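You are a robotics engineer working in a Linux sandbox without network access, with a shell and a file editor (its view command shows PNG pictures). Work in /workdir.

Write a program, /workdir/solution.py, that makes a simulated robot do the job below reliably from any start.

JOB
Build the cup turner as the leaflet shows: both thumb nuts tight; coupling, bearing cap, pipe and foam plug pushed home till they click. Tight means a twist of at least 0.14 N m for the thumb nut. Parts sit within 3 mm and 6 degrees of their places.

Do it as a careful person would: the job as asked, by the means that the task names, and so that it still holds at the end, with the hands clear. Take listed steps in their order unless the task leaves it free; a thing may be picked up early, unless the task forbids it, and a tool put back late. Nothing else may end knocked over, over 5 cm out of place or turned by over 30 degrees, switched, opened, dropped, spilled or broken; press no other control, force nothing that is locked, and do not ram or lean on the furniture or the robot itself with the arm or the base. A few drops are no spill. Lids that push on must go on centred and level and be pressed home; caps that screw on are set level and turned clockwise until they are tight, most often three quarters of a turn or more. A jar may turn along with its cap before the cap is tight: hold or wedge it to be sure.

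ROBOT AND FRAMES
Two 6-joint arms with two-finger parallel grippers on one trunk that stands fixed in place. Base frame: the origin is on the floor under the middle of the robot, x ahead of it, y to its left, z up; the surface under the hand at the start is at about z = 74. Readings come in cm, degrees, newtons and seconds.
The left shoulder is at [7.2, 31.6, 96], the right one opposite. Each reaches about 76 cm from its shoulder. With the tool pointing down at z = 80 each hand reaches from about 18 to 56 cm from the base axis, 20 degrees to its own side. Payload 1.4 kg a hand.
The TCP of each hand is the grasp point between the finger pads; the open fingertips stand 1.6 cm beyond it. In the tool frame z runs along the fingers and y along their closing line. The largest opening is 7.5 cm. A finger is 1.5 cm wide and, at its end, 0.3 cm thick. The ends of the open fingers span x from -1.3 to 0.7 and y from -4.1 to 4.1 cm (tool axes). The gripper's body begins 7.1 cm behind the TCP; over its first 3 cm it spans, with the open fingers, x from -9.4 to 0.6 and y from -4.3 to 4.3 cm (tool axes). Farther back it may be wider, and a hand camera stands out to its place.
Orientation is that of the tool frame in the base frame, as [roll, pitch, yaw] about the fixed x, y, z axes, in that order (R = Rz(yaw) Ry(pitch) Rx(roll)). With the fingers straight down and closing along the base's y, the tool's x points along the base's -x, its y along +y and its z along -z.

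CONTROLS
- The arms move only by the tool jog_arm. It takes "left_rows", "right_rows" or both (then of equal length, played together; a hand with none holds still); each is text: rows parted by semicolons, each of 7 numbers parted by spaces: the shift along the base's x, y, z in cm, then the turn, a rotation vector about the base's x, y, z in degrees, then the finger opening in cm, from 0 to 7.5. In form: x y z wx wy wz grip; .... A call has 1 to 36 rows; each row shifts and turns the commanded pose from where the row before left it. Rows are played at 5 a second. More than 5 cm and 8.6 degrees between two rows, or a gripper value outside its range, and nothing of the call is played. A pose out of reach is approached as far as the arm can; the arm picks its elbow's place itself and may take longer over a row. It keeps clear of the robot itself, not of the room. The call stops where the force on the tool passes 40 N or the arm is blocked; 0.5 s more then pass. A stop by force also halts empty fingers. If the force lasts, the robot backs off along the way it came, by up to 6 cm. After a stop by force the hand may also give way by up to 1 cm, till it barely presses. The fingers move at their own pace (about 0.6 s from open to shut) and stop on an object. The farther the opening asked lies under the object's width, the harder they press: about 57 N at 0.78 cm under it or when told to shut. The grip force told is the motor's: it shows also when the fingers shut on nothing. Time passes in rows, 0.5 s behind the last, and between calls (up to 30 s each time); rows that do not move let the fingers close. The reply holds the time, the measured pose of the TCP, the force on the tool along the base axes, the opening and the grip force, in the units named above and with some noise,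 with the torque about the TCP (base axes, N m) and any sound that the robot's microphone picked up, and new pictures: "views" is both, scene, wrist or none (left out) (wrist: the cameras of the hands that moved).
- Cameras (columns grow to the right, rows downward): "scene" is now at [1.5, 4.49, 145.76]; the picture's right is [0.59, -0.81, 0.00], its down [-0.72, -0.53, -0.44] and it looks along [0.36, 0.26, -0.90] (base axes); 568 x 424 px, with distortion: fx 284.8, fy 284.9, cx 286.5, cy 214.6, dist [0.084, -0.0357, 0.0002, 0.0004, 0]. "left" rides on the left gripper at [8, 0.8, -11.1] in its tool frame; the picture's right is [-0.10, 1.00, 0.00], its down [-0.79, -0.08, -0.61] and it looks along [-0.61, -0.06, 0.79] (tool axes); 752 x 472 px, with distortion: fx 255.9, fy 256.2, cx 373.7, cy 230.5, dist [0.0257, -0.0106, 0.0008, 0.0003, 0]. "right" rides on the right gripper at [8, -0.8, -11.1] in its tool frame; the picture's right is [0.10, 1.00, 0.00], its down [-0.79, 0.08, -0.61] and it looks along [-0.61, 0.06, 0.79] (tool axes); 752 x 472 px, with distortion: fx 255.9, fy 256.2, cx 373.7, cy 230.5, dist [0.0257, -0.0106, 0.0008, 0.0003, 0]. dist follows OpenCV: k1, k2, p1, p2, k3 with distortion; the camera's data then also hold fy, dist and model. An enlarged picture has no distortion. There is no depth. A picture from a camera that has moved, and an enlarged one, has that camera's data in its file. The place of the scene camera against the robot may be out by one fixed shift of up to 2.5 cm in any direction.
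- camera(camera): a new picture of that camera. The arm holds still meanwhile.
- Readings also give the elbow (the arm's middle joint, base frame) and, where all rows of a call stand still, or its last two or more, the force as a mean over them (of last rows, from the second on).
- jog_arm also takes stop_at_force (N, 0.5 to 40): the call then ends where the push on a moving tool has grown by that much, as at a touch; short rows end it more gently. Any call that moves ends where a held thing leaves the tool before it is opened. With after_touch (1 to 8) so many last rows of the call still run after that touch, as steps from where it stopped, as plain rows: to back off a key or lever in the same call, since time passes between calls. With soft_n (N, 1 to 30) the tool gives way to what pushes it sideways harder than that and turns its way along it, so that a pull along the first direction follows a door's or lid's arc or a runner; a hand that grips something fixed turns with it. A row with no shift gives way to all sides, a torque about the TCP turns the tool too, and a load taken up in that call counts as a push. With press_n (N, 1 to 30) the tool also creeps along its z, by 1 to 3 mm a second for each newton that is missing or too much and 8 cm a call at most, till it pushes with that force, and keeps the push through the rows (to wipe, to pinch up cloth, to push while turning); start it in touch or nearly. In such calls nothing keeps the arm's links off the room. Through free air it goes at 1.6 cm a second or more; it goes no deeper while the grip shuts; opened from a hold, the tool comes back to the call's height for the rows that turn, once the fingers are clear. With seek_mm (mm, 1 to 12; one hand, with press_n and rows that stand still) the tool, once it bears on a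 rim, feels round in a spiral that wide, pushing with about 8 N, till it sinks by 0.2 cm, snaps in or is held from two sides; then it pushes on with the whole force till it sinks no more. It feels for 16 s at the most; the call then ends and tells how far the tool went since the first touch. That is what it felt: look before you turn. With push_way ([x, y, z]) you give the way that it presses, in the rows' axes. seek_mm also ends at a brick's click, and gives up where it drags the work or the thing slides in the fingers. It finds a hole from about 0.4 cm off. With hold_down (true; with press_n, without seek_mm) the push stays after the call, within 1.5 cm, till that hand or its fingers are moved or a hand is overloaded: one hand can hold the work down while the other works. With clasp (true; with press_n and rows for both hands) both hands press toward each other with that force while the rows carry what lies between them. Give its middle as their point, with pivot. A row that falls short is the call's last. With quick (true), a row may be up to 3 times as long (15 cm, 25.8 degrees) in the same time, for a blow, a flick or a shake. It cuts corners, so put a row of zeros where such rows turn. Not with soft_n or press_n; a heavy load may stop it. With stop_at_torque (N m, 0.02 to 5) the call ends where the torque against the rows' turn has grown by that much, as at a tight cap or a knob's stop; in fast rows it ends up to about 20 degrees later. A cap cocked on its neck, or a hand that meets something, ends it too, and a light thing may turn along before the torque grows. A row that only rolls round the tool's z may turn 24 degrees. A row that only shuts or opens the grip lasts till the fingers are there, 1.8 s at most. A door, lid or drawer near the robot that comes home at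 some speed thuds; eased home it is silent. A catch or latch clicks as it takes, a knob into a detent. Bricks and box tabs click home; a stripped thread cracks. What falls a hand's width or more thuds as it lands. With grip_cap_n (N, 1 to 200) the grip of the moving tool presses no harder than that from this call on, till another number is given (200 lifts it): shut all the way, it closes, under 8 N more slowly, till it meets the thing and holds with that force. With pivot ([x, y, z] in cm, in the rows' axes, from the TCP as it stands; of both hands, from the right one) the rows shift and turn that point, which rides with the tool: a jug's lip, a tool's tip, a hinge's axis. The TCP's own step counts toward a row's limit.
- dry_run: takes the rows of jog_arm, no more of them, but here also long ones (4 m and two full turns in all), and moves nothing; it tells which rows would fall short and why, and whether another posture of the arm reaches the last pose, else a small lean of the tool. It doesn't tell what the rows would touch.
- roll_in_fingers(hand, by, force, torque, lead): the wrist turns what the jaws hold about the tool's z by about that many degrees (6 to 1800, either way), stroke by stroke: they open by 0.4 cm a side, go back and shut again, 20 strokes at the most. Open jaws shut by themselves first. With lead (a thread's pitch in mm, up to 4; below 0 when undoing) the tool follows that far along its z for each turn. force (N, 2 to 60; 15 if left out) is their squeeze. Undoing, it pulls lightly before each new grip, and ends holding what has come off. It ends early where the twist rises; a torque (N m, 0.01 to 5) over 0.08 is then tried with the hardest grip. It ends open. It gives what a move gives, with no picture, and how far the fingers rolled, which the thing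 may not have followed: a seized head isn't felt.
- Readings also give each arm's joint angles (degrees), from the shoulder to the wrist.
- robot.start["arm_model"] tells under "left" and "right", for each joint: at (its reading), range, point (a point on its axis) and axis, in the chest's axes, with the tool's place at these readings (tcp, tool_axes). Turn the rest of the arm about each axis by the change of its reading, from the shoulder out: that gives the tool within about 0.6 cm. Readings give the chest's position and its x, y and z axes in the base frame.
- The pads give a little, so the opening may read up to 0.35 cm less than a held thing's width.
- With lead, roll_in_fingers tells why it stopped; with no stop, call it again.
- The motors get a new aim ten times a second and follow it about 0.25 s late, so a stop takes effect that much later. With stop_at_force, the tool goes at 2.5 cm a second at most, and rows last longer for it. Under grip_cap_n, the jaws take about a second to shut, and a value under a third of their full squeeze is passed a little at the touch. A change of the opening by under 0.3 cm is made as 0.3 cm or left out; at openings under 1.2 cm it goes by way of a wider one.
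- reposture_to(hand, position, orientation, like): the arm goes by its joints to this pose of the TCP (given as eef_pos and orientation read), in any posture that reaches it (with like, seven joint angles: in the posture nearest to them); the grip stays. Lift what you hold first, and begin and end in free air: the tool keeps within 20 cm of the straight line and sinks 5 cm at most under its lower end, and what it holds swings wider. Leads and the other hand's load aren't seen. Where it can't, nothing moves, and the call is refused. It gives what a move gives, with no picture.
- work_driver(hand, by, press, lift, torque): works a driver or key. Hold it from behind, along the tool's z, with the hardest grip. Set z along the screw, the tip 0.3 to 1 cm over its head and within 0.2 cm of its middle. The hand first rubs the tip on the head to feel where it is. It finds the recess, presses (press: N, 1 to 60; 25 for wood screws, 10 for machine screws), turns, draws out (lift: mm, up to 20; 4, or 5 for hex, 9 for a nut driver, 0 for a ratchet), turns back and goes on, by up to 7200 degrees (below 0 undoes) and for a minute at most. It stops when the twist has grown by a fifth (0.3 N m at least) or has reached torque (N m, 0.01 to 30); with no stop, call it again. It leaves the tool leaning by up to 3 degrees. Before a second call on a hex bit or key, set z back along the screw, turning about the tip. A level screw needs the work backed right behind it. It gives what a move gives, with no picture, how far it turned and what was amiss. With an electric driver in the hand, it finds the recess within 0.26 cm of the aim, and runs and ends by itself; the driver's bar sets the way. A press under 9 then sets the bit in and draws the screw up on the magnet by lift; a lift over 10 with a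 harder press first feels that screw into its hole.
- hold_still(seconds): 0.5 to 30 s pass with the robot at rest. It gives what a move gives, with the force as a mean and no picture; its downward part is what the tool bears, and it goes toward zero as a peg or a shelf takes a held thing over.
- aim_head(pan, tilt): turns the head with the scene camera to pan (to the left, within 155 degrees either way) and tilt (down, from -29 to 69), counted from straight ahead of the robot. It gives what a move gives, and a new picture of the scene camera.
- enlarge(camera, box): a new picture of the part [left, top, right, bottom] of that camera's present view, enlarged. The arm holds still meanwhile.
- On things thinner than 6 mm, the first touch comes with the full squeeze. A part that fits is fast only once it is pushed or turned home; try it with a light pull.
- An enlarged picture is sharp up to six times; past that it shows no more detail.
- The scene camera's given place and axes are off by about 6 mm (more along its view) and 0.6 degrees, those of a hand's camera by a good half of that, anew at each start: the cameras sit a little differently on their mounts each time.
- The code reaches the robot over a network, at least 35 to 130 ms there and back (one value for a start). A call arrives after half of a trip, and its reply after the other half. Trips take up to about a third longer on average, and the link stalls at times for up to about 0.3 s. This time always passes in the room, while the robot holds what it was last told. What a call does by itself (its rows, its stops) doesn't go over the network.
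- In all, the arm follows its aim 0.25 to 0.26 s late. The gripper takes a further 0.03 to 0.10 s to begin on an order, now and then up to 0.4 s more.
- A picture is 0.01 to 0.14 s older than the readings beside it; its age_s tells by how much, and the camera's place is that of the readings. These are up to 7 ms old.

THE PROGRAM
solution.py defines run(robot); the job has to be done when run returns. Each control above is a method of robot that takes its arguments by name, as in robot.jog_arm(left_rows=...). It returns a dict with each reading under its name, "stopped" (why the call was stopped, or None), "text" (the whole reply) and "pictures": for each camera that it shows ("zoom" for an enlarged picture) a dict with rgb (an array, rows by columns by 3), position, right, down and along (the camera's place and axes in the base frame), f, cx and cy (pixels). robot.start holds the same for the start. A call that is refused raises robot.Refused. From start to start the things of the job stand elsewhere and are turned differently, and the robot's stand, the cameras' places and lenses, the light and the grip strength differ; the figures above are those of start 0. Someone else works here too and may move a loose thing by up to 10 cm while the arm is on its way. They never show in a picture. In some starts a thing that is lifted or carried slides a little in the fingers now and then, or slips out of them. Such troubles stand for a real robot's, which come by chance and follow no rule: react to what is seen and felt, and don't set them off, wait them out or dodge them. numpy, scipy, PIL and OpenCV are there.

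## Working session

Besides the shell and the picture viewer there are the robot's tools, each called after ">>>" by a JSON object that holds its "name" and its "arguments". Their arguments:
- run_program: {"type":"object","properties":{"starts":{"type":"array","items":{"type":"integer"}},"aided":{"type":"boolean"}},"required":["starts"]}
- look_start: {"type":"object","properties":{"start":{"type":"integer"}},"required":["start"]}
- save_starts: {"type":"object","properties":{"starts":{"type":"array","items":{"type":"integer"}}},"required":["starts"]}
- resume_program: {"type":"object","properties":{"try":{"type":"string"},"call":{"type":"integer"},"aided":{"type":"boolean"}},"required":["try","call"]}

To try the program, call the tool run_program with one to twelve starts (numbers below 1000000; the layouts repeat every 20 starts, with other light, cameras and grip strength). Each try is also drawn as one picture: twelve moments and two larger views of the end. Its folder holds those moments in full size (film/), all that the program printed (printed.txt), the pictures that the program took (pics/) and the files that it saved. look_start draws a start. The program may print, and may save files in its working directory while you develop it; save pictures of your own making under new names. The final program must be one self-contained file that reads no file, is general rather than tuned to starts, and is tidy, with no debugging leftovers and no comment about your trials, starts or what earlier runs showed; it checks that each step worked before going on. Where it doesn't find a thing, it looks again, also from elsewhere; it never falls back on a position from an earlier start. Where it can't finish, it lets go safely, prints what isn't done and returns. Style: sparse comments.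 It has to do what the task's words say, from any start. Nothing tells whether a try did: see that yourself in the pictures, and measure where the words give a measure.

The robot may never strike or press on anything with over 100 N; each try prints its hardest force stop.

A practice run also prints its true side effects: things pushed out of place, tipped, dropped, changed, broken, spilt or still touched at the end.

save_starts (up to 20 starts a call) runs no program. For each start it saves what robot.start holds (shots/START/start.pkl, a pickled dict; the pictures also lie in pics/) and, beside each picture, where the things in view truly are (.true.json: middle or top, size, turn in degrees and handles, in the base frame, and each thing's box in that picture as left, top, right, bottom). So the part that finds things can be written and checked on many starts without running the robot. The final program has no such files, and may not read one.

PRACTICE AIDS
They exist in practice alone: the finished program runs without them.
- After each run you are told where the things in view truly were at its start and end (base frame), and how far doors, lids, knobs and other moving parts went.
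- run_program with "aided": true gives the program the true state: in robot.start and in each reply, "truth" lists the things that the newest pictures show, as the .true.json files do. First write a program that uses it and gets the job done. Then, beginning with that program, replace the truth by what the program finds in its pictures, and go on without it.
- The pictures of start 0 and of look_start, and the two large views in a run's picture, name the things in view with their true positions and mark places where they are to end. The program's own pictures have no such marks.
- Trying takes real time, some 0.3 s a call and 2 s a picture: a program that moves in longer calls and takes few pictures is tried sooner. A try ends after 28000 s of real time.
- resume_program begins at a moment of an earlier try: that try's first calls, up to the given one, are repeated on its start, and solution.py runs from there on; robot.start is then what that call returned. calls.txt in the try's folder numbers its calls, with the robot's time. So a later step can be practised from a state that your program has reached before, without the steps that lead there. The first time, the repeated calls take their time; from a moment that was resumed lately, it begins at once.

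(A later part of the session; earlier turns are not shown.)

>>> {"name": "run_program", "arguments": {"starts": [124,125,126,127,128,129,130,131,132,133,134,139]}}

```text
start 124: the program ran to its end; ended at 1558 s after 648 calls; force stops 0; side effects: none; picture: runs/070_start124/film.png
truly, at the start (base frame, cm): turner base middle [33.9, 25.3, 75.0], turned -173.0 degrees; motor upright middle [36.6, 69.9, 81.0], turned -90.0 degrees; pipe upright middle [36.6, 62.9, 80.0], turned -90.0 degrees; drip tray middle [21.5, -2.7, 76.7], turned -83.0 degrees; geared motor middle [36.7, 54.8, 79.0], turned 96.0 degrees; clamp bar middle [24.6, 65.0, 76.4], turned 119.0 degrees; bearing bush middle [32.5, -9.9, 77.6], turned -175.0 degrees; thumb nut middle [36.3, 59.6, 76.4], turned 82.0 degrees; thumb nut middle [23.4, 45.8, 74.6], turned -157.0 degrees; shaft coupling middle [31.6, -2.9, 77.1], turned 98.0 degrees; bearing cap middle [29.0, 53.8, 76.4], turned -19.0 degrees; banded pipe middle [39.4, -0.4, 76.8], turned -175.0 degrees; green foam plug middle [30.6, 5.2, 78.6], turned -83.0 degrees; pipe parts board middle [30.0, -1.6, 75.0], turned -83.0 degrees; cup turner leaflet middle [65.6, 33.1, 87.3], turned -98.0 degrees; purple t-shirt middle [35.1, -39.0, 76.8], its own corners (two of the hem, then the upper outer ends) [[33.3, -45.3, 74.2], [42.0, -42.4, 74.2], [44.7, -39.4, 74.1], [26.9, -43.4, 74.1]], the middle of its top edge [37.2, -29.0, 74.2], 20% lying open
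truly, at the end (base frame, cm): turner base middle [34.6, 29.0, 75.0], turned -90.0 degrees; motor upright middle [34.6, 40.5, 81.3], turned -90.0 degrees; pipe upright middle [34.7, 29.5, 80.4], turned -90.0 degrees; drip tray middle [34.6, 20.4, 76.6], turned -90.0 degrees; geared motor middle [34.6, 39.7, 83.6], turned -114.0 degrees; clamp bar middle [34.6, 40.6, 86.6], turned 90.0 degrees; bearing bush middle [34.7, 29.4, 83.6], turned 179.0 degrees; thumb nut middle [38.3, 40.5, 87.8], turned 0.0 degrees; thumb nut middle [30.9, 40.5, 87.8], turned 75.0 degrees; shaft coupling middle [34.6, 37.1, 83.6], turned 31.0 degrees; bearing cap middle [34.7, 29.4, 85.8], turned -90.0 degrees; banded pipe middle [34.7, 27.1, 83.5], turned 1.0 degrees; green foam plug middle [34.8, 18.3, 83.4], turned 2.0 degrees; motor parts board middle [30.7, 61.9, 75.4], turned -90.0 degrees; purple t-shirt middle [35.1, -39.0, 76.8], its own corners (two of the hem, then the upper outer ends) [[33.3, -45.3, 74.2], [42.0, -42.4, 74.2], [44.7, -39.4, 74.1], [26.9, -43.4, 74.1]], the middle of its top edge [37.2, -29.0, 74.2], 20% lying open
t=1549 done: 12 troubles: ['175:the clamp bar is not where it was']
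done 2134s real, cpu 224

start 125: the program ran to its end; ended at 1500 s after 624 calls; force stops 0; side effects: none; picture: runs/070_start125/film.png
truly, at the start (base frame, cm): turner base middle [32.5, 20.0, 75.0], turned -90.0 degrees; motor upright middle [39.1, 60.1, 81.0], turned -87.0 degrees; pipe upright middle [39.5, 53.1, 80.0], turned -87.0 degrees; drip tray middle [21.3, 0.6, 76.7], turned 70.0 degrees; geared motor middle [39.9, 45.0, 79.0], turned 96.0 degrees; clamp bar middle [26.1, 59.9, 76.4], turned -87.0 degrees; bearing bush middle [31.7, -18.2, 77.6], turned -102.0 degrees; thumb nut middle [21.1, 50.0, 76.4], turned 18.0 degrees; thumb nut middle [31.8, 37.0, 74.6], turned -29.0 degrees; shaft coupling middle [31.9, -11.2, 77.1], turned 88.0 degrees; bearing cap middle [28.9, 48.2, 76.4], turned 13.0 degrees; banded pipe middle [40.0, -9.9, 76.8], turned -102.0 degrees; green foam plug middle [32.2, -3.0, 78.6], turned -92.0 degrees; pipe parts board middle [30.5, -9.6, 75.0], turned -92.0 degrees; motor parts board middle [33.5, 51.8, 75.4], turned -87.0 degrees; purple t-shirt middle [35.1, -49.0, 76.8], its own corners (two of the hem, then the upper outer ends) [[33.3, -55.3, 74.2], [42.0, -52.4, 74.2], [44.7, -49.4, 74.1], [26.9, -53.4, 74.1]], the middle of its top edge [37.2, -39.0, 74.2], 20% lying open
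truly, at the end (base frame, cm): turner base middle [32.5, 20.0, 75.0], turned -90.0 degrees; motor upright middle [32.5, 31.6, 81.3], turned -90.0 degrees; pipe upright middle [32.5, 20.5, 80.3], turned -90.0 degrees; drip tray middle [32.5, 11.5, 76.6], turned 90.0 degrees; geared motor middle [32.5, 30.8, 83.6], turned 63.0 degrees; clamp bar middle [32.6, 31.6, 86.6], turned -90.0 degrees; bearing bush middle [32.5, 20.5, 83.6], turned 55.0 degrees; thumb nut middle [28.8, 31.6, 87.8], turned -111.0 degrees; thumb nut middle [36.2, 31.6, 87.8], turned 170.0 degrees; shaft coupling middle [32.5, 28.2, 83.6], turned 63.0 degrees; bearing cap middle [32.5, 20.5, 85.8], turned 90.0 degrees; banded pipe middle [32.5, 18.2, 83.5], turned 72.0 degrees; green foam plug middle [32.5, 9.4, 83.4], turned 178.0 degrees; purple t-shirt middle [35.1, -49.0, 76.8], its own corners (two of the hem, then the upper outer ends) [[33.3, -55.3, 74.2], [42.0, -52.4, 74.2], [44.7, -49.4, 74.1], [26.9, -53.4, 74.1]], the middle of its top edge [37.2, -39.0, 74.2], 20% lying open; motor parts board middle [33.4, 52.2, 75.4], turned -88.0 degrees
t=1491 done: 12 troubles: None
done 2137s real, cpu 220

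start 126: the program ran to its end; ended at 2146 s after 917 calls; force stops 0; side effects: none; picture: runs/070_start126/film.png
truly, at the start (base frame, cm): turner base middle [35.9, 25.1, 75.0], turned -96.0 degrees; motor upright middle [49.5, 63.9, 81.0], turned -104.0 degrees; pipe upright middle [47.8, 57.1, 80.0], turned -104.0 degrees; drip tray middle [35.0, 2.0, 76.7], turned 82.0 degrees; geared motor middle [45.9, 49.2, 79.0], turned 84.0 degrees; clamp bar middle [38.9, 68.6, 76.4], turned -157.0 degrees; bearing bush middle [44.1, -14.2, 77.6], turned -112.0 degrees; thumb nut middle [27.6, 45.7, 74.6], turned -14.0 degrees; shaft coupling middle [43.8, -7.2, 77.1], turned 93.0 degrees; bearing cap middle [25.2, 60.5, 74.7], turned 145.0 degrees; banded pipe middle [51.8, -5.3, 76.8], turned -112.0 degrees; green foam plug middle [43.5, 1.0, 78.6], turned -88.0 degrees; motor parts board middle [41.8, 57.6, 75.4], turned -104.0 degrees; purple t-shirt middle [45.1, -44.0, 76.8], its own corners (two of the hem, then the upper outer ends) [[43.3, -50.3, 74.2], [52.0, -47.4, 74.2], [54.7, -44.4, 74.1], [36.9, -48.4, 74.1]], the middle of its top edge [47.2, -34.0, 74.2], 20% lying open
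truly, at the end (base frame, cm): turner base middle [35.9, 25.2, 75.0], turned -96.0 degrees; motor upright middle [37.2, 36.7, 81.3], turned -96.0 degrees; pipe upright middle [36.0, 25.8, 80.4], turned -96.0 degrees; drip tray middle [35.1, 16.8, 76.6], turned 84.0 degrees; geared motor middle [37.1, 35.9, 83.6], turned 95.0 degrees; clamp bar middle [37.2, 36.7, 86.6], turned 83.0 degrees; bearing bush middle [36.0, 25.8, 83.6], turned 175.0 degrees; thumb nut middle [33.5, 37.0, 87.8], turned -67.0 degrees; thumb nut middle [40.8, 36.3, 87.8], turned -164.0 degrees; shaft coupling middle [36.8, 33.3, 83.6], turned -3.0 degrees; bearing cap middle [36.0, 25.8, 85.8], turned -96.0 degrees; banded pipe middle [35.8, 23.3, 83.5], turned -5.0 degrees; green foam plug middle [34.9, 14.6, 83.5], turned 159.0 degrees
t=2137 done: 12 troubles: ['632:no grip is found for the bearing cap', '691:the bearing cap does not click']
done 2680s real, cpu 259

start 127: the program ran to its end; ended at 1875 s after 796 calls; force stops 0; side effects: none; picture: runs/070_start127/film.png
truly, at the start (base frame, cm): turner base middle [34.7, 21.7, 75.0], turned 125.0 degrees; motor upright middle [42.5, 59.0, 81.0], turned -90.0 degrees; pipe upright middle [42.5, 52.0, 80.0], turned -90.0 degrees; drip tray middle [30.8, -8.7, 76.7], turned -99.0 degrees; geared motor middle [42.5, 43.9, 79.0], turned 95.0 degrees; clamp bar middle [26.9, 60.1, 76.4], turned -96.0 degrees; bearing bush middle [39.4, -18.7, 77.6], turned 169.0 degrees; thumb nut middle [33.4, 50.0, 76.4], turned 55.0 degrees; thumb nut middle [40.7, 37.0, 74.6], turned 178.0 degrees; shaft coupling middle [40.5, -11.8, 77.1], turned 81.0 degrees; bearing cap middle [31.8, 55.0, 76.4], turned 16.0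 degrees; banded pipe middle [48.6, -11.5, 76.8], turned 169.0 degrees; green foam plug middle [41.8, -3.7, 78.6], turned -99.0 degrees; pipe parts board middle [39.2, -10.0, 75.0], turned -99.0 degrees; motor parts board middle [36.5, 51.0, 75.4], turned -90.0 degrees; purple t-shirt middle [40.1, -49.0, 76.8], its own corners (two of the hem, then the upper outer ends) [[38.3, -55.3, 74.2], [47.0, -52.4, 74.2], [49.7, -49.4, 74.1], [31.9, -53.4, 74.1]], the middle of its top edge [42.2, -39.0, 74.2], 20% lying open
truly, at the end (base frame, cm): turner base middle [32.0, 21.0, 75.0], turned -90.0 degrees; motor upright middle [32.1, 32.5, 81.3], turned -90.0 degrees; pipe upright middle [31.9, 21.5, 80.4], turned -91.0 degrees; drip tray middle [31.9, 12.5, 76.6], turned -91.0 degrees; geared motor middle [32.1, 31.7, 83.6], turned 134.0 degrees; clamp bar middle [32.1, 32.6, 86.6], turned -91.0 degrees; bearing bush middle [31.9, 21.4, 83.6], turned 179.0 degrees; thumb nut middle [35.8, 32.5, 87.8], turned -100.0 degrees; thumb nut middle [28.4, 32.5, 87.8], turned 26.0 degrees; shaft coupling middle [32.0, 29.1, 83.6], turned 0.0 degrees; bearing cap middle [31.9, 21.4, 85.8], turned -91.0 degrees; banded pipe middle [31.9, 19.1, 83.5], turned 53.0 degrees; green foam plug middle [31.8, 10.3, 83.4], turned 178.0 degrees; motor parts board middle [36.4, 51.2, 75.4], turned -90.0 degrees; purple t-shirt middle [40.1, -49.0, 76.8], its own corners (two of the hem, then the upper outer ends) [[38.3, -55.3, 74.2], [47.0, -52.4, 74.2], [49.7, -49.4, 74.1], [31.9, -53.4, 74.1]], the middle of its top edge [42.2, -39.0, 74.2], 20% lying open
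t=1866 done: 12 troubles: ['505:the bearing cap does not click', '519:the fingers missed the bearing cap']
done 2367s real, cpu 252

start 128: the program ran to its end; ended at 1932 s after 826 calls; force stops 0; side effects: none; picture: runs/070_start128/film.png
truly, at the start (base frame, cm): turner base middle [36.4, 18.2, 75.0], turned -172.0 degrees; motor upright middle [45.6, 50.1, 81.0], turned -100.0 degrees; pipe upright middle [44.4, 43.2, 80.0], turned -100.0 degrees; drip tray middle [30.1, -17.2, 76.7], turned -120.0 degrees; geared motor middle [43.0, 35.2, 79.0], turned 85.0 degrees; clamp bar middle [25.9, 55.0, 76.4], turned -114.0 degrees; bearing bush middle [38.2, -23.4, 77.6], turned 127.0 degrees; thumb nut middle [56.3, 43.4, 74.6], turned 150.0 degrees; thumb nut middle [24.1, 32.0, 74.6], turned 56.0 degrees; shaft coupling middle [39.1, -16.5, 77.1], turned 83.0 degrees; bearing cap middle [29.9, 42.7, 76.4], turned -81.0 degrees; banded pipe middle [47.2, -16.0, 76.8], turned 127.0 degrees; green foam plug middle [40.2, -8.4, 78.6], turned -98.0 degrees; motor parts board middle [38.3, 43.2, 75.4], turned -100.0 degrees; pipe parts board middle [37.8, -14.8, 75.0], turned -97.0 degrees; purple t-shirt middle [40.1, -54.0, 76.8], its own corners (two of the hem, then the upper outer ends) [[38.3, -60.3, 74.2], [47.0, -57.4, 74.2], [49.7, -54.4, 74.1], [31.9, -58.4, 74.1]], the middle of its top edge [42.2, -44.0, 74.2], 20% lying open
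truly, at the end (base frame, cm): turner base middle [38.4, 14.0, 75.0], turned -94.0 degrees; motor upright middle [39.1, 25.5, 81.3], turned -94.0 degrees; pipe upright middle [38.4, 14.5, 80.3], turned -94.0 degrees; drip tray middle [37.9, 5.6, 76.6], turned -94.0 degrees; geared motor middle [39.1, 24.7, 83.6], turned -28.0 degrees; clamp bar middle [39.1, 25.5, 86.6], turned 85.0 degrees; bearing bush middle [38.4, 14.5, 83.6], turned -3.0 degrees; thumb nut middle [35.4, 25.7, 87.8], turned 34.0 degrees; thumb nut middle [42.8, 25.3, 87.8], turned -79.0 degrees; shaft coupling middle [38.9, 22.1, 83.6], turned -3.0 degrees; bearing cap middle [38.4, 14.5, 85.8], turned 86.0 degrees; banded pipe middle [38.2, 12.2, 83.5], turned 11.0 degrees; green foam plug middle [37.6, 3.4, 83.4], turned 117.0 degrees; motor parts board middle [38.3, 43.2, 75.4], turned -100.0 degrees; purple t-shirt middle [40.1, -54.0, 76.8], its own corners (two of the hem, then the upper outer ends) [[38.3, -60.3, 74.2], [47.0, -57.4, 74.2], [49.7, -54.4, 74.1], [31.9, -58.4, 74.1]], the middle of its top edge [42.2, -44.0, 74.2], 20% lying open
t=1922 done: 12 troubles: ['333:the right hand meets something', '361:the right hand meets something', '599:the bearing cap does not click', '614:the fingers missed the bearing cap', '627:the fingers missed the bearing cap']
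done 2493s real, cpu 259

start 129: the program ran to its end; ended at 2410 s after 961 calls; force stops 0; side effects: none; picture: runs/070_start129/film.png
truly, at the start (base frame, cm): turner base middle [39.4, 25.4, 75.0], turned -79.0 degrees; motor upright middle [36.2, 64.4, 81.0], turned -88.0 degrees; pipe upright middle [36.5, 57.4, 80.0], turned -88.0 degrees; drip tray middle [25.9, -4.9, 76.7], turned -92.0 degrees; geared motor middle [36.8, 49.3, 79.0], turned 97.0 degrees; clamp bar middle [19.3, 64.8, 76.4], turned -170.0 degrees; bearing bush middle [35.7, -13.7, 77.6], turned 176.0 degrees; thumb nut middle [25.3, 65.3, 76.4], turned 6.0 degrees; thumb nut middle [34.3, 43.5, 75.1], turned 2.0 degrees; shaft coupling middle [35.9, -6.6, 77.1], turned 89.0 degrees; bearing cap middle [46.4, 57.7, 74.6], turned -143.0 degrees; banded pipe middle [43.9, -5.4, 76.8], turned 176.0 degrees; green foam plug middle [36.1, 1.6, 78.6], turned -92.0 degrees; pipe parts board middle [34.4, -5.1, 75.0], turned -92.0 degrees; motor parts board middle [30.5, 56.2, 75.4], turned -88.0 degrees; purple t-shirt middle [35.1, -44.0, 76.8], its own corners (two of the hem, then the upper outer ends) [[33.3, -50.3, 74.2], [42.0, -47.4, 74.2], [44.7, -44.4, 74.1], [26.9, -48.4, 74.1]], the middle of its top edge [37.2, -34.0, 74.2], 20% lying open
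truly, at the end (base frame, cm): turner base middle [27.6, 25.1, 75.0], turned -91.0 degrees; motor upright middle [27.8, 36.5, 81.3], turned -91.0 degrees; pipe upright middle [27.5, 25.6, 80.3], turned -91.0 degrees; drip tray middle [27.5, 16.6, 76.6], turned -91.0 degrees; geared motor middle [27.8, 35.8, 83.6], turned 88.0 degrees; clamp bar middle [27.9, 36.6, 86.6], turned 88.0 degrees; bearing bush middle [27.5, 25.6, 83.6], turned 178.0 degrees; thumb nut middle [24.1, 36.6, 87.8], turned -35.0 degrees; thumb nut middle [31.5, 36.4, 87.8], turned -102.0 degrees; shaft coupling middle [27.7, 33.2, 83.6], turned 2.0 degrees; bearing cap middle [27.5, 25.6, 85.8], turned -91.0 degrees; banded pipe middle [27.5, 23.2, 83.5], turned 0.0 degrees; green foam plug middle [27.2, 14.4, 83.4], turned 168.0 degrees; motor parts board middle [30.3, 56.2, 75.4], turned -87.0 degrees; purple t-shirt middle [35.1, -44.0, 76.8], its own corners (two of the hem, then the upper outer ends) [[33.3, -50.3, 74.2], [42.0, -47.4, 74.2], [44.7, -44.4, 74.1], [26.9, -48.4, 74.1]], the middle of its top edge [37.2, -34.0, 74.2], 20% lying open
t=2402 done: 12 troubles: ['617:the bearing cap does not click', '885:the uprights still lean']
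done 2864s real, cpu 412

start 130: the program ran to its end; ended at 674 s after 320 calls; force stops 0; side effects: none; picture: runs/070_start130/film.png
truly, at the start (base frame, cm): turner base middle [45.0, 11.2, 75.0], turned 113.0 degrees; motor upright middle [50.8, 50.3, 81.0], turned -88.0 degrees; pipe upright middle [51.0, 43.3, 80.0], turned -88.0 degrees; drip tray middle [38.5, -19.1, 76.7], turned -106.0 degrees; geared motor middle [51.2, 35.1, 79.0], turned 97.0 degrees; clamp bar middle [37.8, 50.4, 76.4], turned -88.0 degrees; bearing bush middle [45.8, -28.8, 77.6], turned -179.0 degrees; thumb nut middle [29.8, 47.8, 74.6], turned 2.0 degrees; thumb nut middle [56.7, 26.6, 74.6], turned -10.0 degrees; shaft coupling middle [46.4, -21.8, 77.1], turned 85.0 degrees; bearing cap middle [36.9, 40.5, 76.4], turned -76.0 degrees; banded pipe middle [54.5, -21.0, 76.8], turned -179.0 degrees; green foam plug middle [47.1, -13.6, 78.6], turned -95.0 degrees; motor parts board middle [45.0, 42.1, 75.4], turned -88.0 degrees; pipe parts board middle [45.1, -20.2, 75.0], turned -95.0 degrees; purple t-shirt middle [50.1, -59.0, 76.8], its own corners (two of the hem, then the upper outer ends) [[48.3, -65.3, 74.2], [57.0, -62.4, 74.2], [59.7, -59.4, 74.1], [41.9, -63.4, 74.1]], the middle of its top edge [52.2, -49.0, 74.2], 20% lying open
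truly, at the end (base frame, cm): turner base middle [37.5, 10.9, 75.0], turned -90.0 degrees; motor upright middle [37.5, 22.4, 81.3], turned -90.0 degrees; pipe upright middle [37.5, 11.4, 80.3], turned -90.0 degrees; drip tray middle [37.4, 2.3, 76.6], turned -90.0 degrees; geared motor middle [37.5, 21.6, 83.6], turned 179.0 degrees; clamp bar middle [37.4, 22.4, 86.6], turned -90.0 degrees; bearing bush middle [45.8, -28.8, 77.6], turned 176.0 degrees; thumb nut middle [41.7, 16.0, 76.7], turned -23.0 degrees; thumb nut middle [56.7, 26.6, 74.6], turned -10.0 degrees; shaft coupling middle [46.4, -21.8, 77.1], turned 86.0 degrees; bearing cap middle [36.9, 40.5, 76.4], turned -85.0 degrees; banded pipe middle [54.5, -21.0, 76.8], turned 176.0 degrees; green foam plug middle [47.1, -13.6, 78.6], turned -96.0 degrees
GAVE UP the fingers missed the first nut
t=668 done: 5 troubles: ['196:the clamp bar is not where it was', '267:the fingers missed the first nut', '279:the fingers missed the first nut', '288:the fingers missed the first nut', '298:the fingers missed the first nut', '307:the fingers missed the first nut', '316:the fingers missed the first nut']
done 901s real, cpu 107

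start 131: the program ran to its end; ended at 2250 s after 1049 calls; force stops 0; side effects: none; picture: runs/070_start131/film.png
truly, at the start (base frame, cm): turner base middle [29.3, 9.8, 75.0], turned -11.0 degrees; motor upright middle [40.0, 55.4, 81.0], turned -103.0 degrees; pipe upright middle [38.4, 48.6, 80.0], turned -103.0 degrees; drip tray middle [24.5, -14.7, 76.7], turned 58.0 degrees; geared motor middle [36.6, 40.7, 79.0], turned 82.0 degrees; clamp bar middle [28.0, 46.0, 76.4], turned -20.0 degrees; bearing bush middle [35.0, -24.6, 77.6], turned -159.0 degrees; thumb nut middle [31.3, 58.1, 76.4], turned 86.0 degrees; thumb nut middle [29.0, 31.8, 74.6], turned 121.0 degrees; shaft coupling middle [35.3, -17.5, 77.1], turned 88.0 degrees; bearing cap middle [22.4, 53.1, 76.4], turned 58.0 degrees; banded pipe middle [43.3, -16.4, 76.8], turned -159.0 degrees; green foam plug middle [35.6, -9.4, 78.6], turned -92.0 degrees; motor parts board middle [32.3, 49.0, 75.4], turned -103.0 degrees; pipe parts board middle [33.8, -16.0, 75.0], turned -92.0 degrees; purple t-shirt middle [35.1, -54.0, 76.8], its own corners (two of the hem, then the upper outer ends) [[33.3, -60.3, 74.2], [42.0, -57.4, 74.2], [44.7, -54.4, 74.1], [26.9, -58.4, 74.1]], the middle of its top edge [37.2, -44.0, 74.2], 20% lying open
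truly, at the end (base frame, cm): turner base middle [39.4, 9.1, 75.0], turned -88.0 degrees; motor upright middle [39.0, 20.6, 81.3], turned -88.0 degrees; pipe upright middle [39.4, 9.6, 80.3], turned -88.0 degrees; drip tray middle [39.9, 0.6, 76.6], turned 92.0 degrees; geared motor middle [39.0, 19.7, 83.6], turned -157.0 degrees; clamp bar middle [38.9, 20.6, 86.6], turned -88.0 degrees; bearing bush middle [35.1, -26.6, 77.6], turned 176.0 degrees; thumb nut middle [35.3, 20.4, 87.8], turned -67.0 degrees; thumb nut middle [42.7, 20.7, 87.8], turned 55.0 degrees; bearing cap middle [22.4, 53.1, 76.4], turned 72.0 degrees; banded pipe middle [43.4, -18.4, 76.9], turned 178.0 degrees; green foam plug middle [35.6, -11.5, 78.7], turned -2.0 degrees; motor parts board middle [32.3, 49.0, 75.4], turned -103.0 degrees; purple t-shirt middle [35.1, -54.0, 76.8], its own corners (two of the hem, then the upper outer ends) [[33.3, -60.3, 74.2], [42.0, -57.4, 74.2], [44.7, -54.4, 74.1], [26.9, -58.4, 74.1]], the middle of its top edge [37.2, -44.0, 74.2], 20% lying open
GAVE UP the coupling is not found
t=2244 done: 7 troubles: ['399:the coupling is not where it was', '529:the coupling is not found', '655:the coupling is not found', '782:the coupling is not found', '913:the coupling is not found', '1046:the coupling is not found']
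done 2925s real, cpu 476

start 132: the program ran to its end; ended at 2273 s after 905 calls; force stops 0; side effects: none; picture: runs/070_start132/film.png
truly, at the start (base frame, cm): turner base middle [39.3, 20.3, 75.0], turned -86.0 degrees; motor upright middle [43.3, 59.1, 81.0], turned -91.0 degrees; pipe upright middle [43.2, 52.1, 80.0], turned -91.0 degrees; drip tray middle [27.9, -8.2, 76.7], turned 92.0 degrees; geared motor middle [43.1, 43.9, 79.0], turned 95.0 degrees; clamp bar middle [34.8, 58.3, 76.4], turned 178.0 degrees; bearing bush middle [40.6, -19.6, 77.6], turned -97.0 degrees; thumb nut middle [35.6, 49.0, 76.4], turned -164.0 degrees; thumb nut middle [26.4, 35.7, 74.6], turned -133.0 degrees; shaft coupling middle [40.9, -12.6, 77.1], turned 87.0 degrees; bearing cap middle [21.2, 52.6, 74.6], turned 0.0 degrees; banded pipe middle [49.0, -11.6, 76.8], turned -97.0 degrees; green foam plug middle [41.4, -4.4, 78.6], turned -93.0 degrees; motor parts board middle [37.2, 51.1, 75.4], turned -91.0 degrees; pipe parts board middle [39.5, -11.1, 75.0], turned -93.0 degrees; purple t-shirt middle [40.1, -49.0, 76.8], its own corners (two of the hem, then the upper outer ends) [[38.3, -55.3, 74.2], [47.0, -52.4, 74.2], [49.7, -49.4, 74.1], [31.9, -53.4, 74.1]], the middle of its top edge [42.2, -39.0, 74.2], 20% lying open
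truly, at the end (base frame, cm): turner base middle [39.4, 20.4, 75.0], turned -86.0 degrees; motor upright middle [38.6, 31.9, 81.3], turned -86.0 degrees; pipe upright middle [39.4, 20.9, 80.3], turned -86.0 degrees; drip tray middle [40.0, 12.0, 76.6], turned 94.0 degrees; geared motor middle [38.6, 31.2, 83.6], turned -76.0 degrees; clamp bar middle [38.6, 32.0, 86.6], turned 93.0 degrees; bearing bush middle [39.3, 20.9, 83.6], turned 4.0 degrees; thumb nut middle [34.9, 31.7, 87.8], turned 18.0 degrees; thumb nut middle [42.3, 32.2, 87.8], turned 123.0 degrees; shaft coupling middle [38.8, 28.6, 83.6], turned 78.0 degrees; bearing cap middle [39.4, 20.9, 85.8], turned 94.0 degrees; banded pipe middle [39.5, 18.6, 83.5], turned 5.0 degrees; green foam plug middle [40.1, 9.8, 83.4], turned -178.0 degrees; motor parts board middle [37.3, 51.0, 75.4], turned -90.0 degrees; purple t-shirt middle [40.1, -49.0, 76.8], its own corners (two of the hem, then the upper outer ends) [[38.3, -55.3, 74.2], [47.0, -52.4, 74.2], [49.7, -49.4, 74.1], [31.9, -53.4, 74.1]], the middle of its top edge [42.2, -39.0, 74.2], 20% lying open
t=2259 done: 12 troubles: ['418:the bush is not where it was', '490:the left hand meets something', '599:the bearing cap does not click', '785:the foam plug is not where it was']
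done 2856s real, cpu 395

start 133: the program ran to its end; ended at 2039 s after 859 calls; force stops 0; side effects: none; picture: runs/070_start133/film.png
truly, at the start (base frame, cm): turner base middle [46.4, 19.3, 75.0], turned -63.0 degrees; motor upright middle [51.9, 59.8, 81.0], turned -95.0 degrees; pipe upright middle [51.3, 52.9, 80.0], turned -95.0 degrees; drip tray middle [32.3, 1.3, 76.5], turned -112.0 degrees; geared motor middle [50.6, 44.8, 79.0], turned 89.0 degrees; clamp bar middle [38.9, 50.7, 76.4], turned -102.0 degrees; bearing bush middle [44.0, -20.1, 77.6], turned -104.0 degrees; thumb nut middle [33.9, 57.3, 76.4], turned 6.0 degrees; thumb nut middle [36.8, 34.6, 74.6], turned -63.0 degrees; shaft coupling middle [44.0, -13.1, 77.1], turned 90.0 degrees; bearing cap middle [58.7, 55.6, 76.4], turned 17.0 degrees; banded pipe middle [52.0, -11.6, 76.8], turned -104.0 degrees; green foam plug middle [44.0, -4.9, 78.6], turned -90.0 degrees; motor parts board middle [45.2, 52.4, 75.4], turned -95.0 degrees; purple t-shirt middle [50.1, -49.0, 76.8], its own corners (two of the hem, then the upper outer ends) [[48.3, -55.3, 74.2], [57.0, -52.4, 74.2], [59.7, -49.4, 74.1], [41.9, -53.4, 74.1]], the middle of its top edge [52.2, -39.0, 74.2], 20% lying open; pipe parts board middle [42.5, -11.6, 75.0], turned -90.0 degrees
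truly, at the end (base frame, cm): turner base middle [45.2, 17.1, 75.0], turned -90.0 degrees; motor upright middle [45.2, 28.6, 81.3], turned -90.0 degrees; pipe upright middle [45.2, 17.7, 80.3], turned -90.0 degrees; drip tray middle [45.3, 8.7, 76.6], turned -89.0 degrees; geared motor middle [45.2, 27.8, 83.6], turned 92.0 degrees; clamp bar middle [45.1, 28.7, 86.6], turned -90.0 degrees; bearing bush middle [45.2, 17.6, 83.6], turned 1.0 degrees; thumb nut middle [41.5, 28.5, 87.8], turned 6.0 degrees; thumb nut middle [48.9, 28.6, 87.8], turned 116.0 degrees; shaft coupling middle [45.2, 25.2, 83.6], turned 174.0 degrees; bearing cap middle [45.2, 17.7, 85.8], turned 91.0 degrees; banded pipe middle [45.3, 15.2, 83.5], turned 2.0 degrees; green foam plug middle [45.3, 6.4, 83.4], turned 177.0 degrees
t=2027 done: 12 troubles: ['629:the bearing cap does not click']
done 2548s real, cpu 256

start 134: the program ran to its end; ended at 862 s after 303 calls; force stops 0; side effects: none; picture: runs/070_start134/film.png
truly, at the start (base frame, cm): turner base middle [36.7, 29.5, 75.0], turned 96.0 degrees; motor upright middle [44.2, 69.1, 81.0], turned -85.0 degrees; pipe upright middle [44.8, 62.1, 80.0], turned -85.0 degrees; drip tray middle [30.6, -3.3, 76.7], turned 80.0 degrees; geared motor middle [45.5, 54.0, 79.0], turned 98.0 degrees; clamp bar middle [25.3, 71.3, 76.4], turned 121.0 degrees; bearing bush middle [39.9, -9.3, 77.6], turned 138.0 degrees; thumb nut middle [35.0, 58.7, 76.4], turned -47.0 degrees; thumb nut middle [32.9, 48.1, 76.4], turned -136.0 degrees; shaft coupling middle [39.9, -2.3, 77.1], turned 90.0 degrees; bearing cap middle [29.2, 59.2, 76.4], turned -90.0 degrees; banded pipe middle [47.9, -0.9, 76.8], turned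 138.0 degrees; green foam plug middle [40.0, 5.9, 78.6], turned -91.0 degrees; pipe parts board middle [38.4, -0.8, 75.0], turned -91.0 degrees; motor parts board middle [38.9, 60.6, 75.4], turned -85.0 degrees; purple t-shirt middle [45.1, -39.0, 76.8], its own corners (two of the hem, then the upper outer ends) [[43.3, -45.3, 74.2], [52.0, -42.4, 74.2], [54.7, -39.4, 74.1], [36.9, -43.4, 74.1]], the middle of its top edge [47.2, -29.0, 74.2], 20% lying open
truly, at the end (base frame, cm): turner base middle [35.5, 28.5, 75.0], turned 121.0 degrees; motor upright middle [41.3, 18.6, 81.3], turned -60.0 degrees; pipe upright middle [35.7, 28.1, 80.3], turned -59.0 degrees; drip tray middle [31.1, 35.9, 76.6], turned -60.0 degrees; geared motor middle [40.9, 19.3, 83.6], turned 32.0 degrees; bearing bush middle [39.9, -9.3, 77.6], turned 178.0 degrees; thumb nut middle [35.0, 58.7, 76.4], turned -47.0 degrees; thumb nut middle [32.9, 48.1, 76.4], turned -136.0 degrees; shaft coupling middle [39.9, -2.3, 77.1], turned 90.0 degrees; banded pipe middle [47.9, -0.9, 76.8], turned 178.0 degrees; green foam plug middle [40.0, 5.9, 78.6], turned -91.0 degrees; motor parts board middle [38.9, 60.6, 75.4], turned -85.0 degrees
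GAVE UP no grip is found for the clamp bar
t=856 done: 4 troubles: ['198:the drip tray is not where it was', '273:no grip is found for the clamp bar', '280:no grip is found for the clamp bar', '285:no grip is found for the clamp bar', '290:no grip is found for the clamp bar', '295:no grip is found for the clamp bar', '300:no grip is found for the clamp bar']
done 1336s real, cpu 410

start 139: the program ran to its end; ended at 2196 s after 965 calls; force stops 0; side effects: none; picture: runs/070_start139/film.png
truly, at the start (base frame, cm): turner base middle [35.5, 24.2, 75.0], turned 158.0 degrees; motor upright middle [45.0, 59.3, 81.0], turned -91.0 degrees; pipe upright middle [44.8, 52.3, 80.0], turned -91.0 degrees; drip tray middle [26.2, 5.0, 76.7], turned 164.0 degrees; geared motor middle [44.6, 44.2, 79.0], turned 91.0 degrees; clamp bar middle [28.4, 60.2, 76.4], turned 6.0 degrees; bearing bush middle [34.0, -16.3, 77.6], turned -108.0 degrees; thumb nut middle [33.6, 47.8, 76.4], turned -83.0 degrees; thumb nut middle [26.0, 40.3, 76.4], turned -6.0 degrees; shaft coupling middle [34.8, -9.3, 77.1], turned 84.0 degrees; bearing cap middle [31.1, 52.1, 76.4], turned 77.0 degrees; banded pipe middle [42.9, -8.7, 76.8], turned -108.0 degrees; green foam plug middle [35.7, -1.2, 78.6], turned -96.0 degrees; motor parts board middle [38.8, 51.5, 75.4], turned -91.0 degrees; pipe parts board middle [33.5, -7.7, 75.0], turned -96.0 degrees
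truly, at the end (base frame, cm): turner base middle [41.0, 21.9, 75.0], turned -90.0 degrees; motor upright middle [40.9, 33.4, 81.3], turned -90.0 degrees; pipe upright middle [40.9, 22.5, 80.4], turned -90.0 degrees; drip tray middle [41.1, 13.4, 76.6], turned 90.0 degrees; geared motor middle [40.9, 32.6, 83.6], turned 8.0 degrees; clamp bar middle [40.9, 33.5, 86.6], turned -90.0 degrees; bearing bush middle [40.9, 22.4, 83.6], turned -179.0 degrees; thumb nut middle [44.6, 33.4, 87.8], turned -153.0 degrees; thumb nut middle [37.2, 33.4, 87.8], turned -141.0 degrees; shaft coupling middle [41.0, 30.0, 83.6], turned 7.0 degrees; bearing cap middle [40.9, 22.5, 85.8], turned 90.0 degrees; banded pipe middle [40.9, 20.0, 83.5], turned 1.0 degrees; green foam plug middle [40.9, 11.2, 83.5], turned 107.0 degrees; motor parts board middle [38.8, 51.5, 75.4], turned -91.0 degrees; purple t-shirt middle [40.1, -49.0, 76.8], its own corners (two of the hem, then the upper outer ends) [[38.3, -55.3, 74.2], [47.0, -52.4, 74.2], [49.7, -49.4, 74.1], [31.9, -53.4, 74.1]], the middle of its top edge [42.2, -39.0, 74.2], 20% lying open
t=2186 done: 12 troubles: ['201:the first nut is not where it was', '556:the bearing cap does not click', '670:no grip is found for the bearing cap', '694:the right arm was stopped', '808:no grip is found for the bearing cap']
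done 2697s real, cpu 352
```

```bash
cd /workdir && cat dev/sec.sh && grep -n "" runs/070_start130/log.txt | grep -v route | grep -n -i "nut\|trouble" | cut -c1-200 | head -80
```

```text
#!/bin/bash
# usage: sec.sh run from to [width] ; log lines between two call numbers, without picture lines unless P=1
awk -v A=$2 -v B=$3 -v W=${4:-170} -v P=${P:-0} '/^\[[0-9]+ /{ n=substr($1,2)+0; if (n>=A && n<=B && $0 !~ /CHECKPOINT (inspect|holes)|refit|solution.py|\] stroke|\] back|\] tighten/ && (P || $0 !~ / pic[0-9]+ /)) print substr($0,1,W) }' /workdir/runs/$1/log.txt | sed 's/; the commanded pose is now the measured one//; s/  */ /g'
21:23:[24 19s]     first nut [29.   45.75] ((19.72 1.07) (2.26 0.80) (2.18 0.76))
22:24:[25 19s]     second nut [55.25 25.  ] ((19.89 1.12) (6.57 0.85) (5.76 0.84))
166:183:[196 430s] TROUBLE the clamp bar is not where it was
196:217:[226 485s] CHECKPOINT first nut
199:221:[229 491s]     inspect first nut [ 0.34  0.59 -0.73] ((72.66 1.22 table 0 0) (26.04 0.91 table 88 1) (10.06 0.79 table 178 1) (6.42 0.79 table 89 0))
200:222:[229 491s] ways first nut target (8 0) ((5.32 left False))
205:228:[236 506s] gripped first nut 2.20 2.03 [ 0.02  0.12 -0.01  0.18  0.03 -0.  ]
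207:230:[238 509s] ways first nut target (1 0) ((1.66 left False))
226:250:[257 550s] first nut sits [ 0.16 -0.21  0.43 -1.41 -1.53  0.38]
232:257:[267 577s] TROUBLE the fingers missed the first nut
240:266:[279 601s] TROUBLE the fingers missed the first nut
248:275:[288 616s] TROUBLE the fingers missed the first nut
256:284:[298 634s] TROUBLE the fingers missed the first nut
264:293:[307 649s] TROUBLE the fingers missed the first nut
272:302:[316 664s] TROUBLE the fingers missed the first nut
275:305:[319 668s] GAVE UP the fingers missed the first nut
```

```bash
cd /workdir && cat src/m_job.py
```

```text
# ---------------------------------------------------------------- the job

# The base is lifted by the rib between its middle slot and its recess.
RIB = [Grip(pose((1.52, 0, 1.74 + 0.3 * abs(np.sin(lean * RAD))), rot(lean * X) @ rot(90 * Z) @ rot(180 * Y)) @ flip
            @ pose(-TIP * Z), 2.76, abs(lean) / 6, 3.7) for lean in (0, -12, 12, -24, 24) for flip in HALF_TURN]
FOOT = balls([(x, y, 1) for x in np.linspace(-15, 15, 21) for y in np.linspace(-6, 6, 9)], 0)
WEIGHT = 4  # of the base, in N
MISHAPS = Trouble, ValueError, LookupError, cv2.error  # the others come from a fit or plan with nothing to go on


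def awkward(T):
    """How badly poses of the base suit the arms: it is best across the robot, with the motor's end on the left."""
    yaw = wrap(np.arctan2(T[..., 1, 0], T[..., 0, 0]) / RAD + 90)
    x, y = T[..., 0, 3], T[..., 1, 3]
    stretch = np.maximum(np.hypot(x - 6, y + 19) - 55.5, 0)
    return np.abs(yaw) / 8 + ((x - 36) / 6) ** 2 + ((y - 16) / 14) ** 2 + stretch ** 2


def flights(start, end, clutter):
    """Ways to carry the base over the clutter from one level pose to another, the lowest first."""
    step = gap(start, end)
    for height, yaw in itertools.product((1.5, 3, 5, 8), (step[5], step[5] - 360 * np.sign(step[5]))):
        shares = np.linspace(0, 1, int(abs(yaw) / 4.5 + norm(step[:3])) + 2)
        level = [nudged(start, np.r_[k * step[:3] + height * Z, 0, 0, k * yaw]) for k in shares]
        if all(clutter.clearance(moved(shifted(T, -1.5 * Z), FOOT)) > 0.7 for T in level):
            rises = np.arange(0.3, height, 0.3)
            yield np.array([shifted(start, h * Z) for h in rises] + level + [shifted(end, h * Z) for h in rises[::-1]])


class Builder(Pusher):
    def __init__(self, robot):
        super().__init__(robot)
        self.base, self.done = self.things['base'], []

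    def strays(self):
        return [part for part in self.known() if part.name in SEATS and part.name not in HOLDERS]

    def flight(self, arm, grip, T):
        """The poses by which an arm with that grip can carry the base to T, if it can."""
        room, hand = self.room(arm, (self.base, self.other(arm))), arm.hand_balls(grip.opening)
        for poses in flights(self.flat(self.base.T), T, Solids(self.clutter((self.base,)))):
            q = arm.readings_for(poses @ grip.T)
            if (arm.ease(poses @ grip.T).min() > 5 - 2 * bool(arm.held) and np.abs(np.diff(q, axis=0)).max() < 20
                    and all(self.clearance(arm, room, p, hand) > 0.8 - 0.3 * bool(arm.held) for p in q[::3])):
                return poses

    def flat(self, T):
        return pose((*T[:2, 3], self.table.T[2, 3]), rot(heading(T[:3, 0]) * Z))

    def base_move(self):
        """A better place for the base, with the arm and grip that can bring it there."""
        (low, high), now, clutter = self.span(), self.flat(self.base.T), Solids(self.clutter((self.base,)))
        limit = awkward(now) - 1 if clutter.clearance(moved(now, FOOT)) > 0.1 else np.inf
        if limit < 1.5:
            return None
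        front, yaws = self.front(), about(2, np.r_[-120:-60:5, -60:240:15])
        spots = [(x, y, now[2, 3]) for x in np.arange(front + 7, 50, 1.5) for y in np.arange(low + 38, high - 38, 0.7)]
        places = shifted(np.repeat(yaws[:, None], len(spots), 1), spots).reshape(-1, 4, 4)
        places = [T for T in places[awkward(places) < limit] if moved(T, FOOT)[:, 0].min() > front - 2]
        places = np.array([now] + places)
        gaps = np.array([clutter.clearance(moved(T, FOOT), 2.5) for T in places])
        costs = awkward(places) + np.where(gaps > 1, 2.5 - gaps, np.inf)
        for part in self.strays():
            costs += 3 * np.exp(-(norm((places @ pose((-11.5, 0, 0)) - part.T)[:, :3, 3], axis=1) / 10) ** 2)
        options = []
        for arm, grip in itertools.product(self.arms, RIB):
            ease = np.minimum(arm.ease(places @ grip.T), arm.ease(places @ grip.T @ BACK_OFF))
            extra = grip.cost + self.whim * self.belief.random.random()
            options += [(cost + extra, arm, grip, T) for cost, T, e in list(zip(costs, places, ease))[1:]
                        if cost < np.inf and min(e, ease[0]) > 5]
        options.sort(key=lambda option: option[0])
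        return next((option[1:] for option in options if self.flight(*option[1:]) is not None), None)

    def drop_base(self, arm):
        """Lowers the base onto the table and lets go of it."""
        with contextlib.suppress(Trouble):
            self.feed(arm, shifted(self.flat(self.base.T), -0.1 * Z) @ inv(self.base.local), 0 * Z)
        self.let_go(arm, RIB[0].opening)
        self.deposit(self.base, self.table, self.flat(self.base.T), (0.5, 0.5, 0.03, 0.2, 0.2, 3), arm)
        self.leave(arm)

    def place_base(self):
        """Turns and shifts the base, if need be, till both hands can work on it."""
        base = self.base
        for _ in range(5):
            self.locate(base)
            move = self.base_move()
            say('base', base.T[:2, 3], heading(base.T[:3, 0]), awkward(base.T), move and (move[0].side, move[1].cost, move[2][:2, 3], heading(move[2][:3, 0])))
            if not move:
                return
            arm, grip, T = move
            self.park(self.other(arm))
            self.take(arm, base, grip)
            poses = self.flight(arm, grip, T)
            if poses is not None:
                tools, borne = poses @ inv(base.local), np.clip(2 * (poses[:, 2, 3:] - T[2, 3]), 0, 1)
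                q = arm.readings_for(tools)
                self.follow(arm, q + borne * arm.give(q, tools[:, :3, 3], WEIGHT * Z))
            self.drop_base(arm)
            self.expect(base, self.picture(arm.side))

    def fit(self, thing):
        """Does one step of the leaflet, going on from wherever the part is."""
        seat, arm, nut = SEATS[thing.name], None, 'nut' in thing.name
        loose = seat.force and thing.name != 'pipe'
        self.locate(self.base)
        if not self.clicked():
            self.locate(thing)
        stays = thing.fitted and (nut or loose and self.whim % 3 < 2 and thing.T[2, 2] > 0)
        if not (self.clicked() or stays):
            arm, twin, opening = self.fetch(thing, [self.right] if thing.name == 'pipe' else self.arms)
            self.insert(arm, thing, twin)
            if nut:
                arm = self.start_nut(arm, thing, opening)
            elif thing.name in ('coupling', 'pipe'):
                self.press_held(arm, thing, opening)
            else:
                self.release(arm, thing, opening, seat.proud * (not self.clicked()))
        if nut:
            self.screw(arm, thing)
        elif seat.force and not self.clicked():
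            self.press_loose(thing)
        if loose or not thing.known:
            self.put(thing, self.things[seat.host], self.seat(thing)[0], spread(0.1, 1.5))
        thing.fitted = True

    def recover(self):
        """Frees the hands after a mishap."""
        self.call('hold_still', seconds=1)
        for arm in self.arms:
            thing = arm.held
            if thing and (arm.opening < arm.hold - 0.6 or self.clicked()):
                self.put(thing, self.table, thing.T, spread(0, 0))
                arm.held, thing.known, thing.item = None, False, Item(thing.shape.mesh, thing)
                arm.exit = None if arm.exit is None else -4.5 * arm.T[:3, 2]
            if not arm.held and arm.order < arm.opening - 0.3:
                self.fingers(arm, arm.opening + 1, grip_cap_n=200)
        for arm in sorted(self.arms, key=lambda a: a.held is not None):
            with contextlib.suppress(Trouble):
                self.drop_base(arm) if arm.held is self.base else self.leave(arm)
        if self.base.known:
            with contextlib.suppress(*MISHAPS):
                self.expect(self.base, self.picture('scene', self.base.corners(), 3), 0.05)

    def attempt(self, step, *arguments):
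        for self.whim in range(6):
            try:
                return step(*arguments)
            except MISHAPS as trouble:
                say('TROUBLE', trouble if isinstance(trouble, Trouble) else 'CRASH ' + traceback.format_exc())
                reason = trouble
                self.recover()
        raise reason

    def prepare(self):
        self.attempt(self.survey)
        checkpoint(self, 'surveyed')
        self.attempt(self.place_base)
        for part in self.strays():
            if norm((part.T - self.base.T)[:2, 3]) < 26:
                try:
                    self.attempt(self.make_way, part)
                except MISHAPS:
                    self.retire()

    def build(self):
        for name in list(SEATS)[len(self.done):]:
            checkpoint(self, name)
            self.sounds = ''
            self.attempt(self.fit, self.things[name])
            self.done.append(name)
        checkpoint(self, 'built')
        self.attempt(self.straighten)

    def lay_down(self, arm):
        """Puts a held part on a free spot, or else lowers it where it is."""
        thing = arm.held
        station = self.shelf(thing, [])(arm, thing, self.picks(arm, thing))
        _, place, grip = station.cheapest()
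        with contextlib.suppress(Trouble):
            if place is not None:
                self.put_down(arm, thing, station.places[place], grip.opening)
        if arm.held:
            room, rows, depth = self.room(arm), moved(arm.T, self.load(arm, arm.opening)), 0
            while depth < 30 and room.clearance(moved(pose(-depth * Z), rows)) > 0.4:
                depth += 0.3
            with contextlib.suppress(Trouble):
                self.slide(arm, shifted(arm.T, -depth * Z))
            self.let_go(arm, arm.width + 1)
            thing.known = False

    def retire(self):
        """Empties the hands and takes them away from the work."""
        for arm in self.arms:
            with contextlib.suppress(*MISHAPS):
                if arm.held:
                    self.lay_down(arm)
                self.leave(arm)
        for arm in self.arms:
            with contextlib.suppress(Trouble):
                self.park(arm)


def run(robot):
    builder = Builder(robot)
    try:
        builder.prepare()
        builder.build()
    except MISHAPS as trouble:
        left = list(SEATS)[len(builder.done):] or ['straightening the uprights']
        print(f'Stopped, as {trouble}. Not done:', ', '.join(left))
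    finally:
        builder.retire()
```

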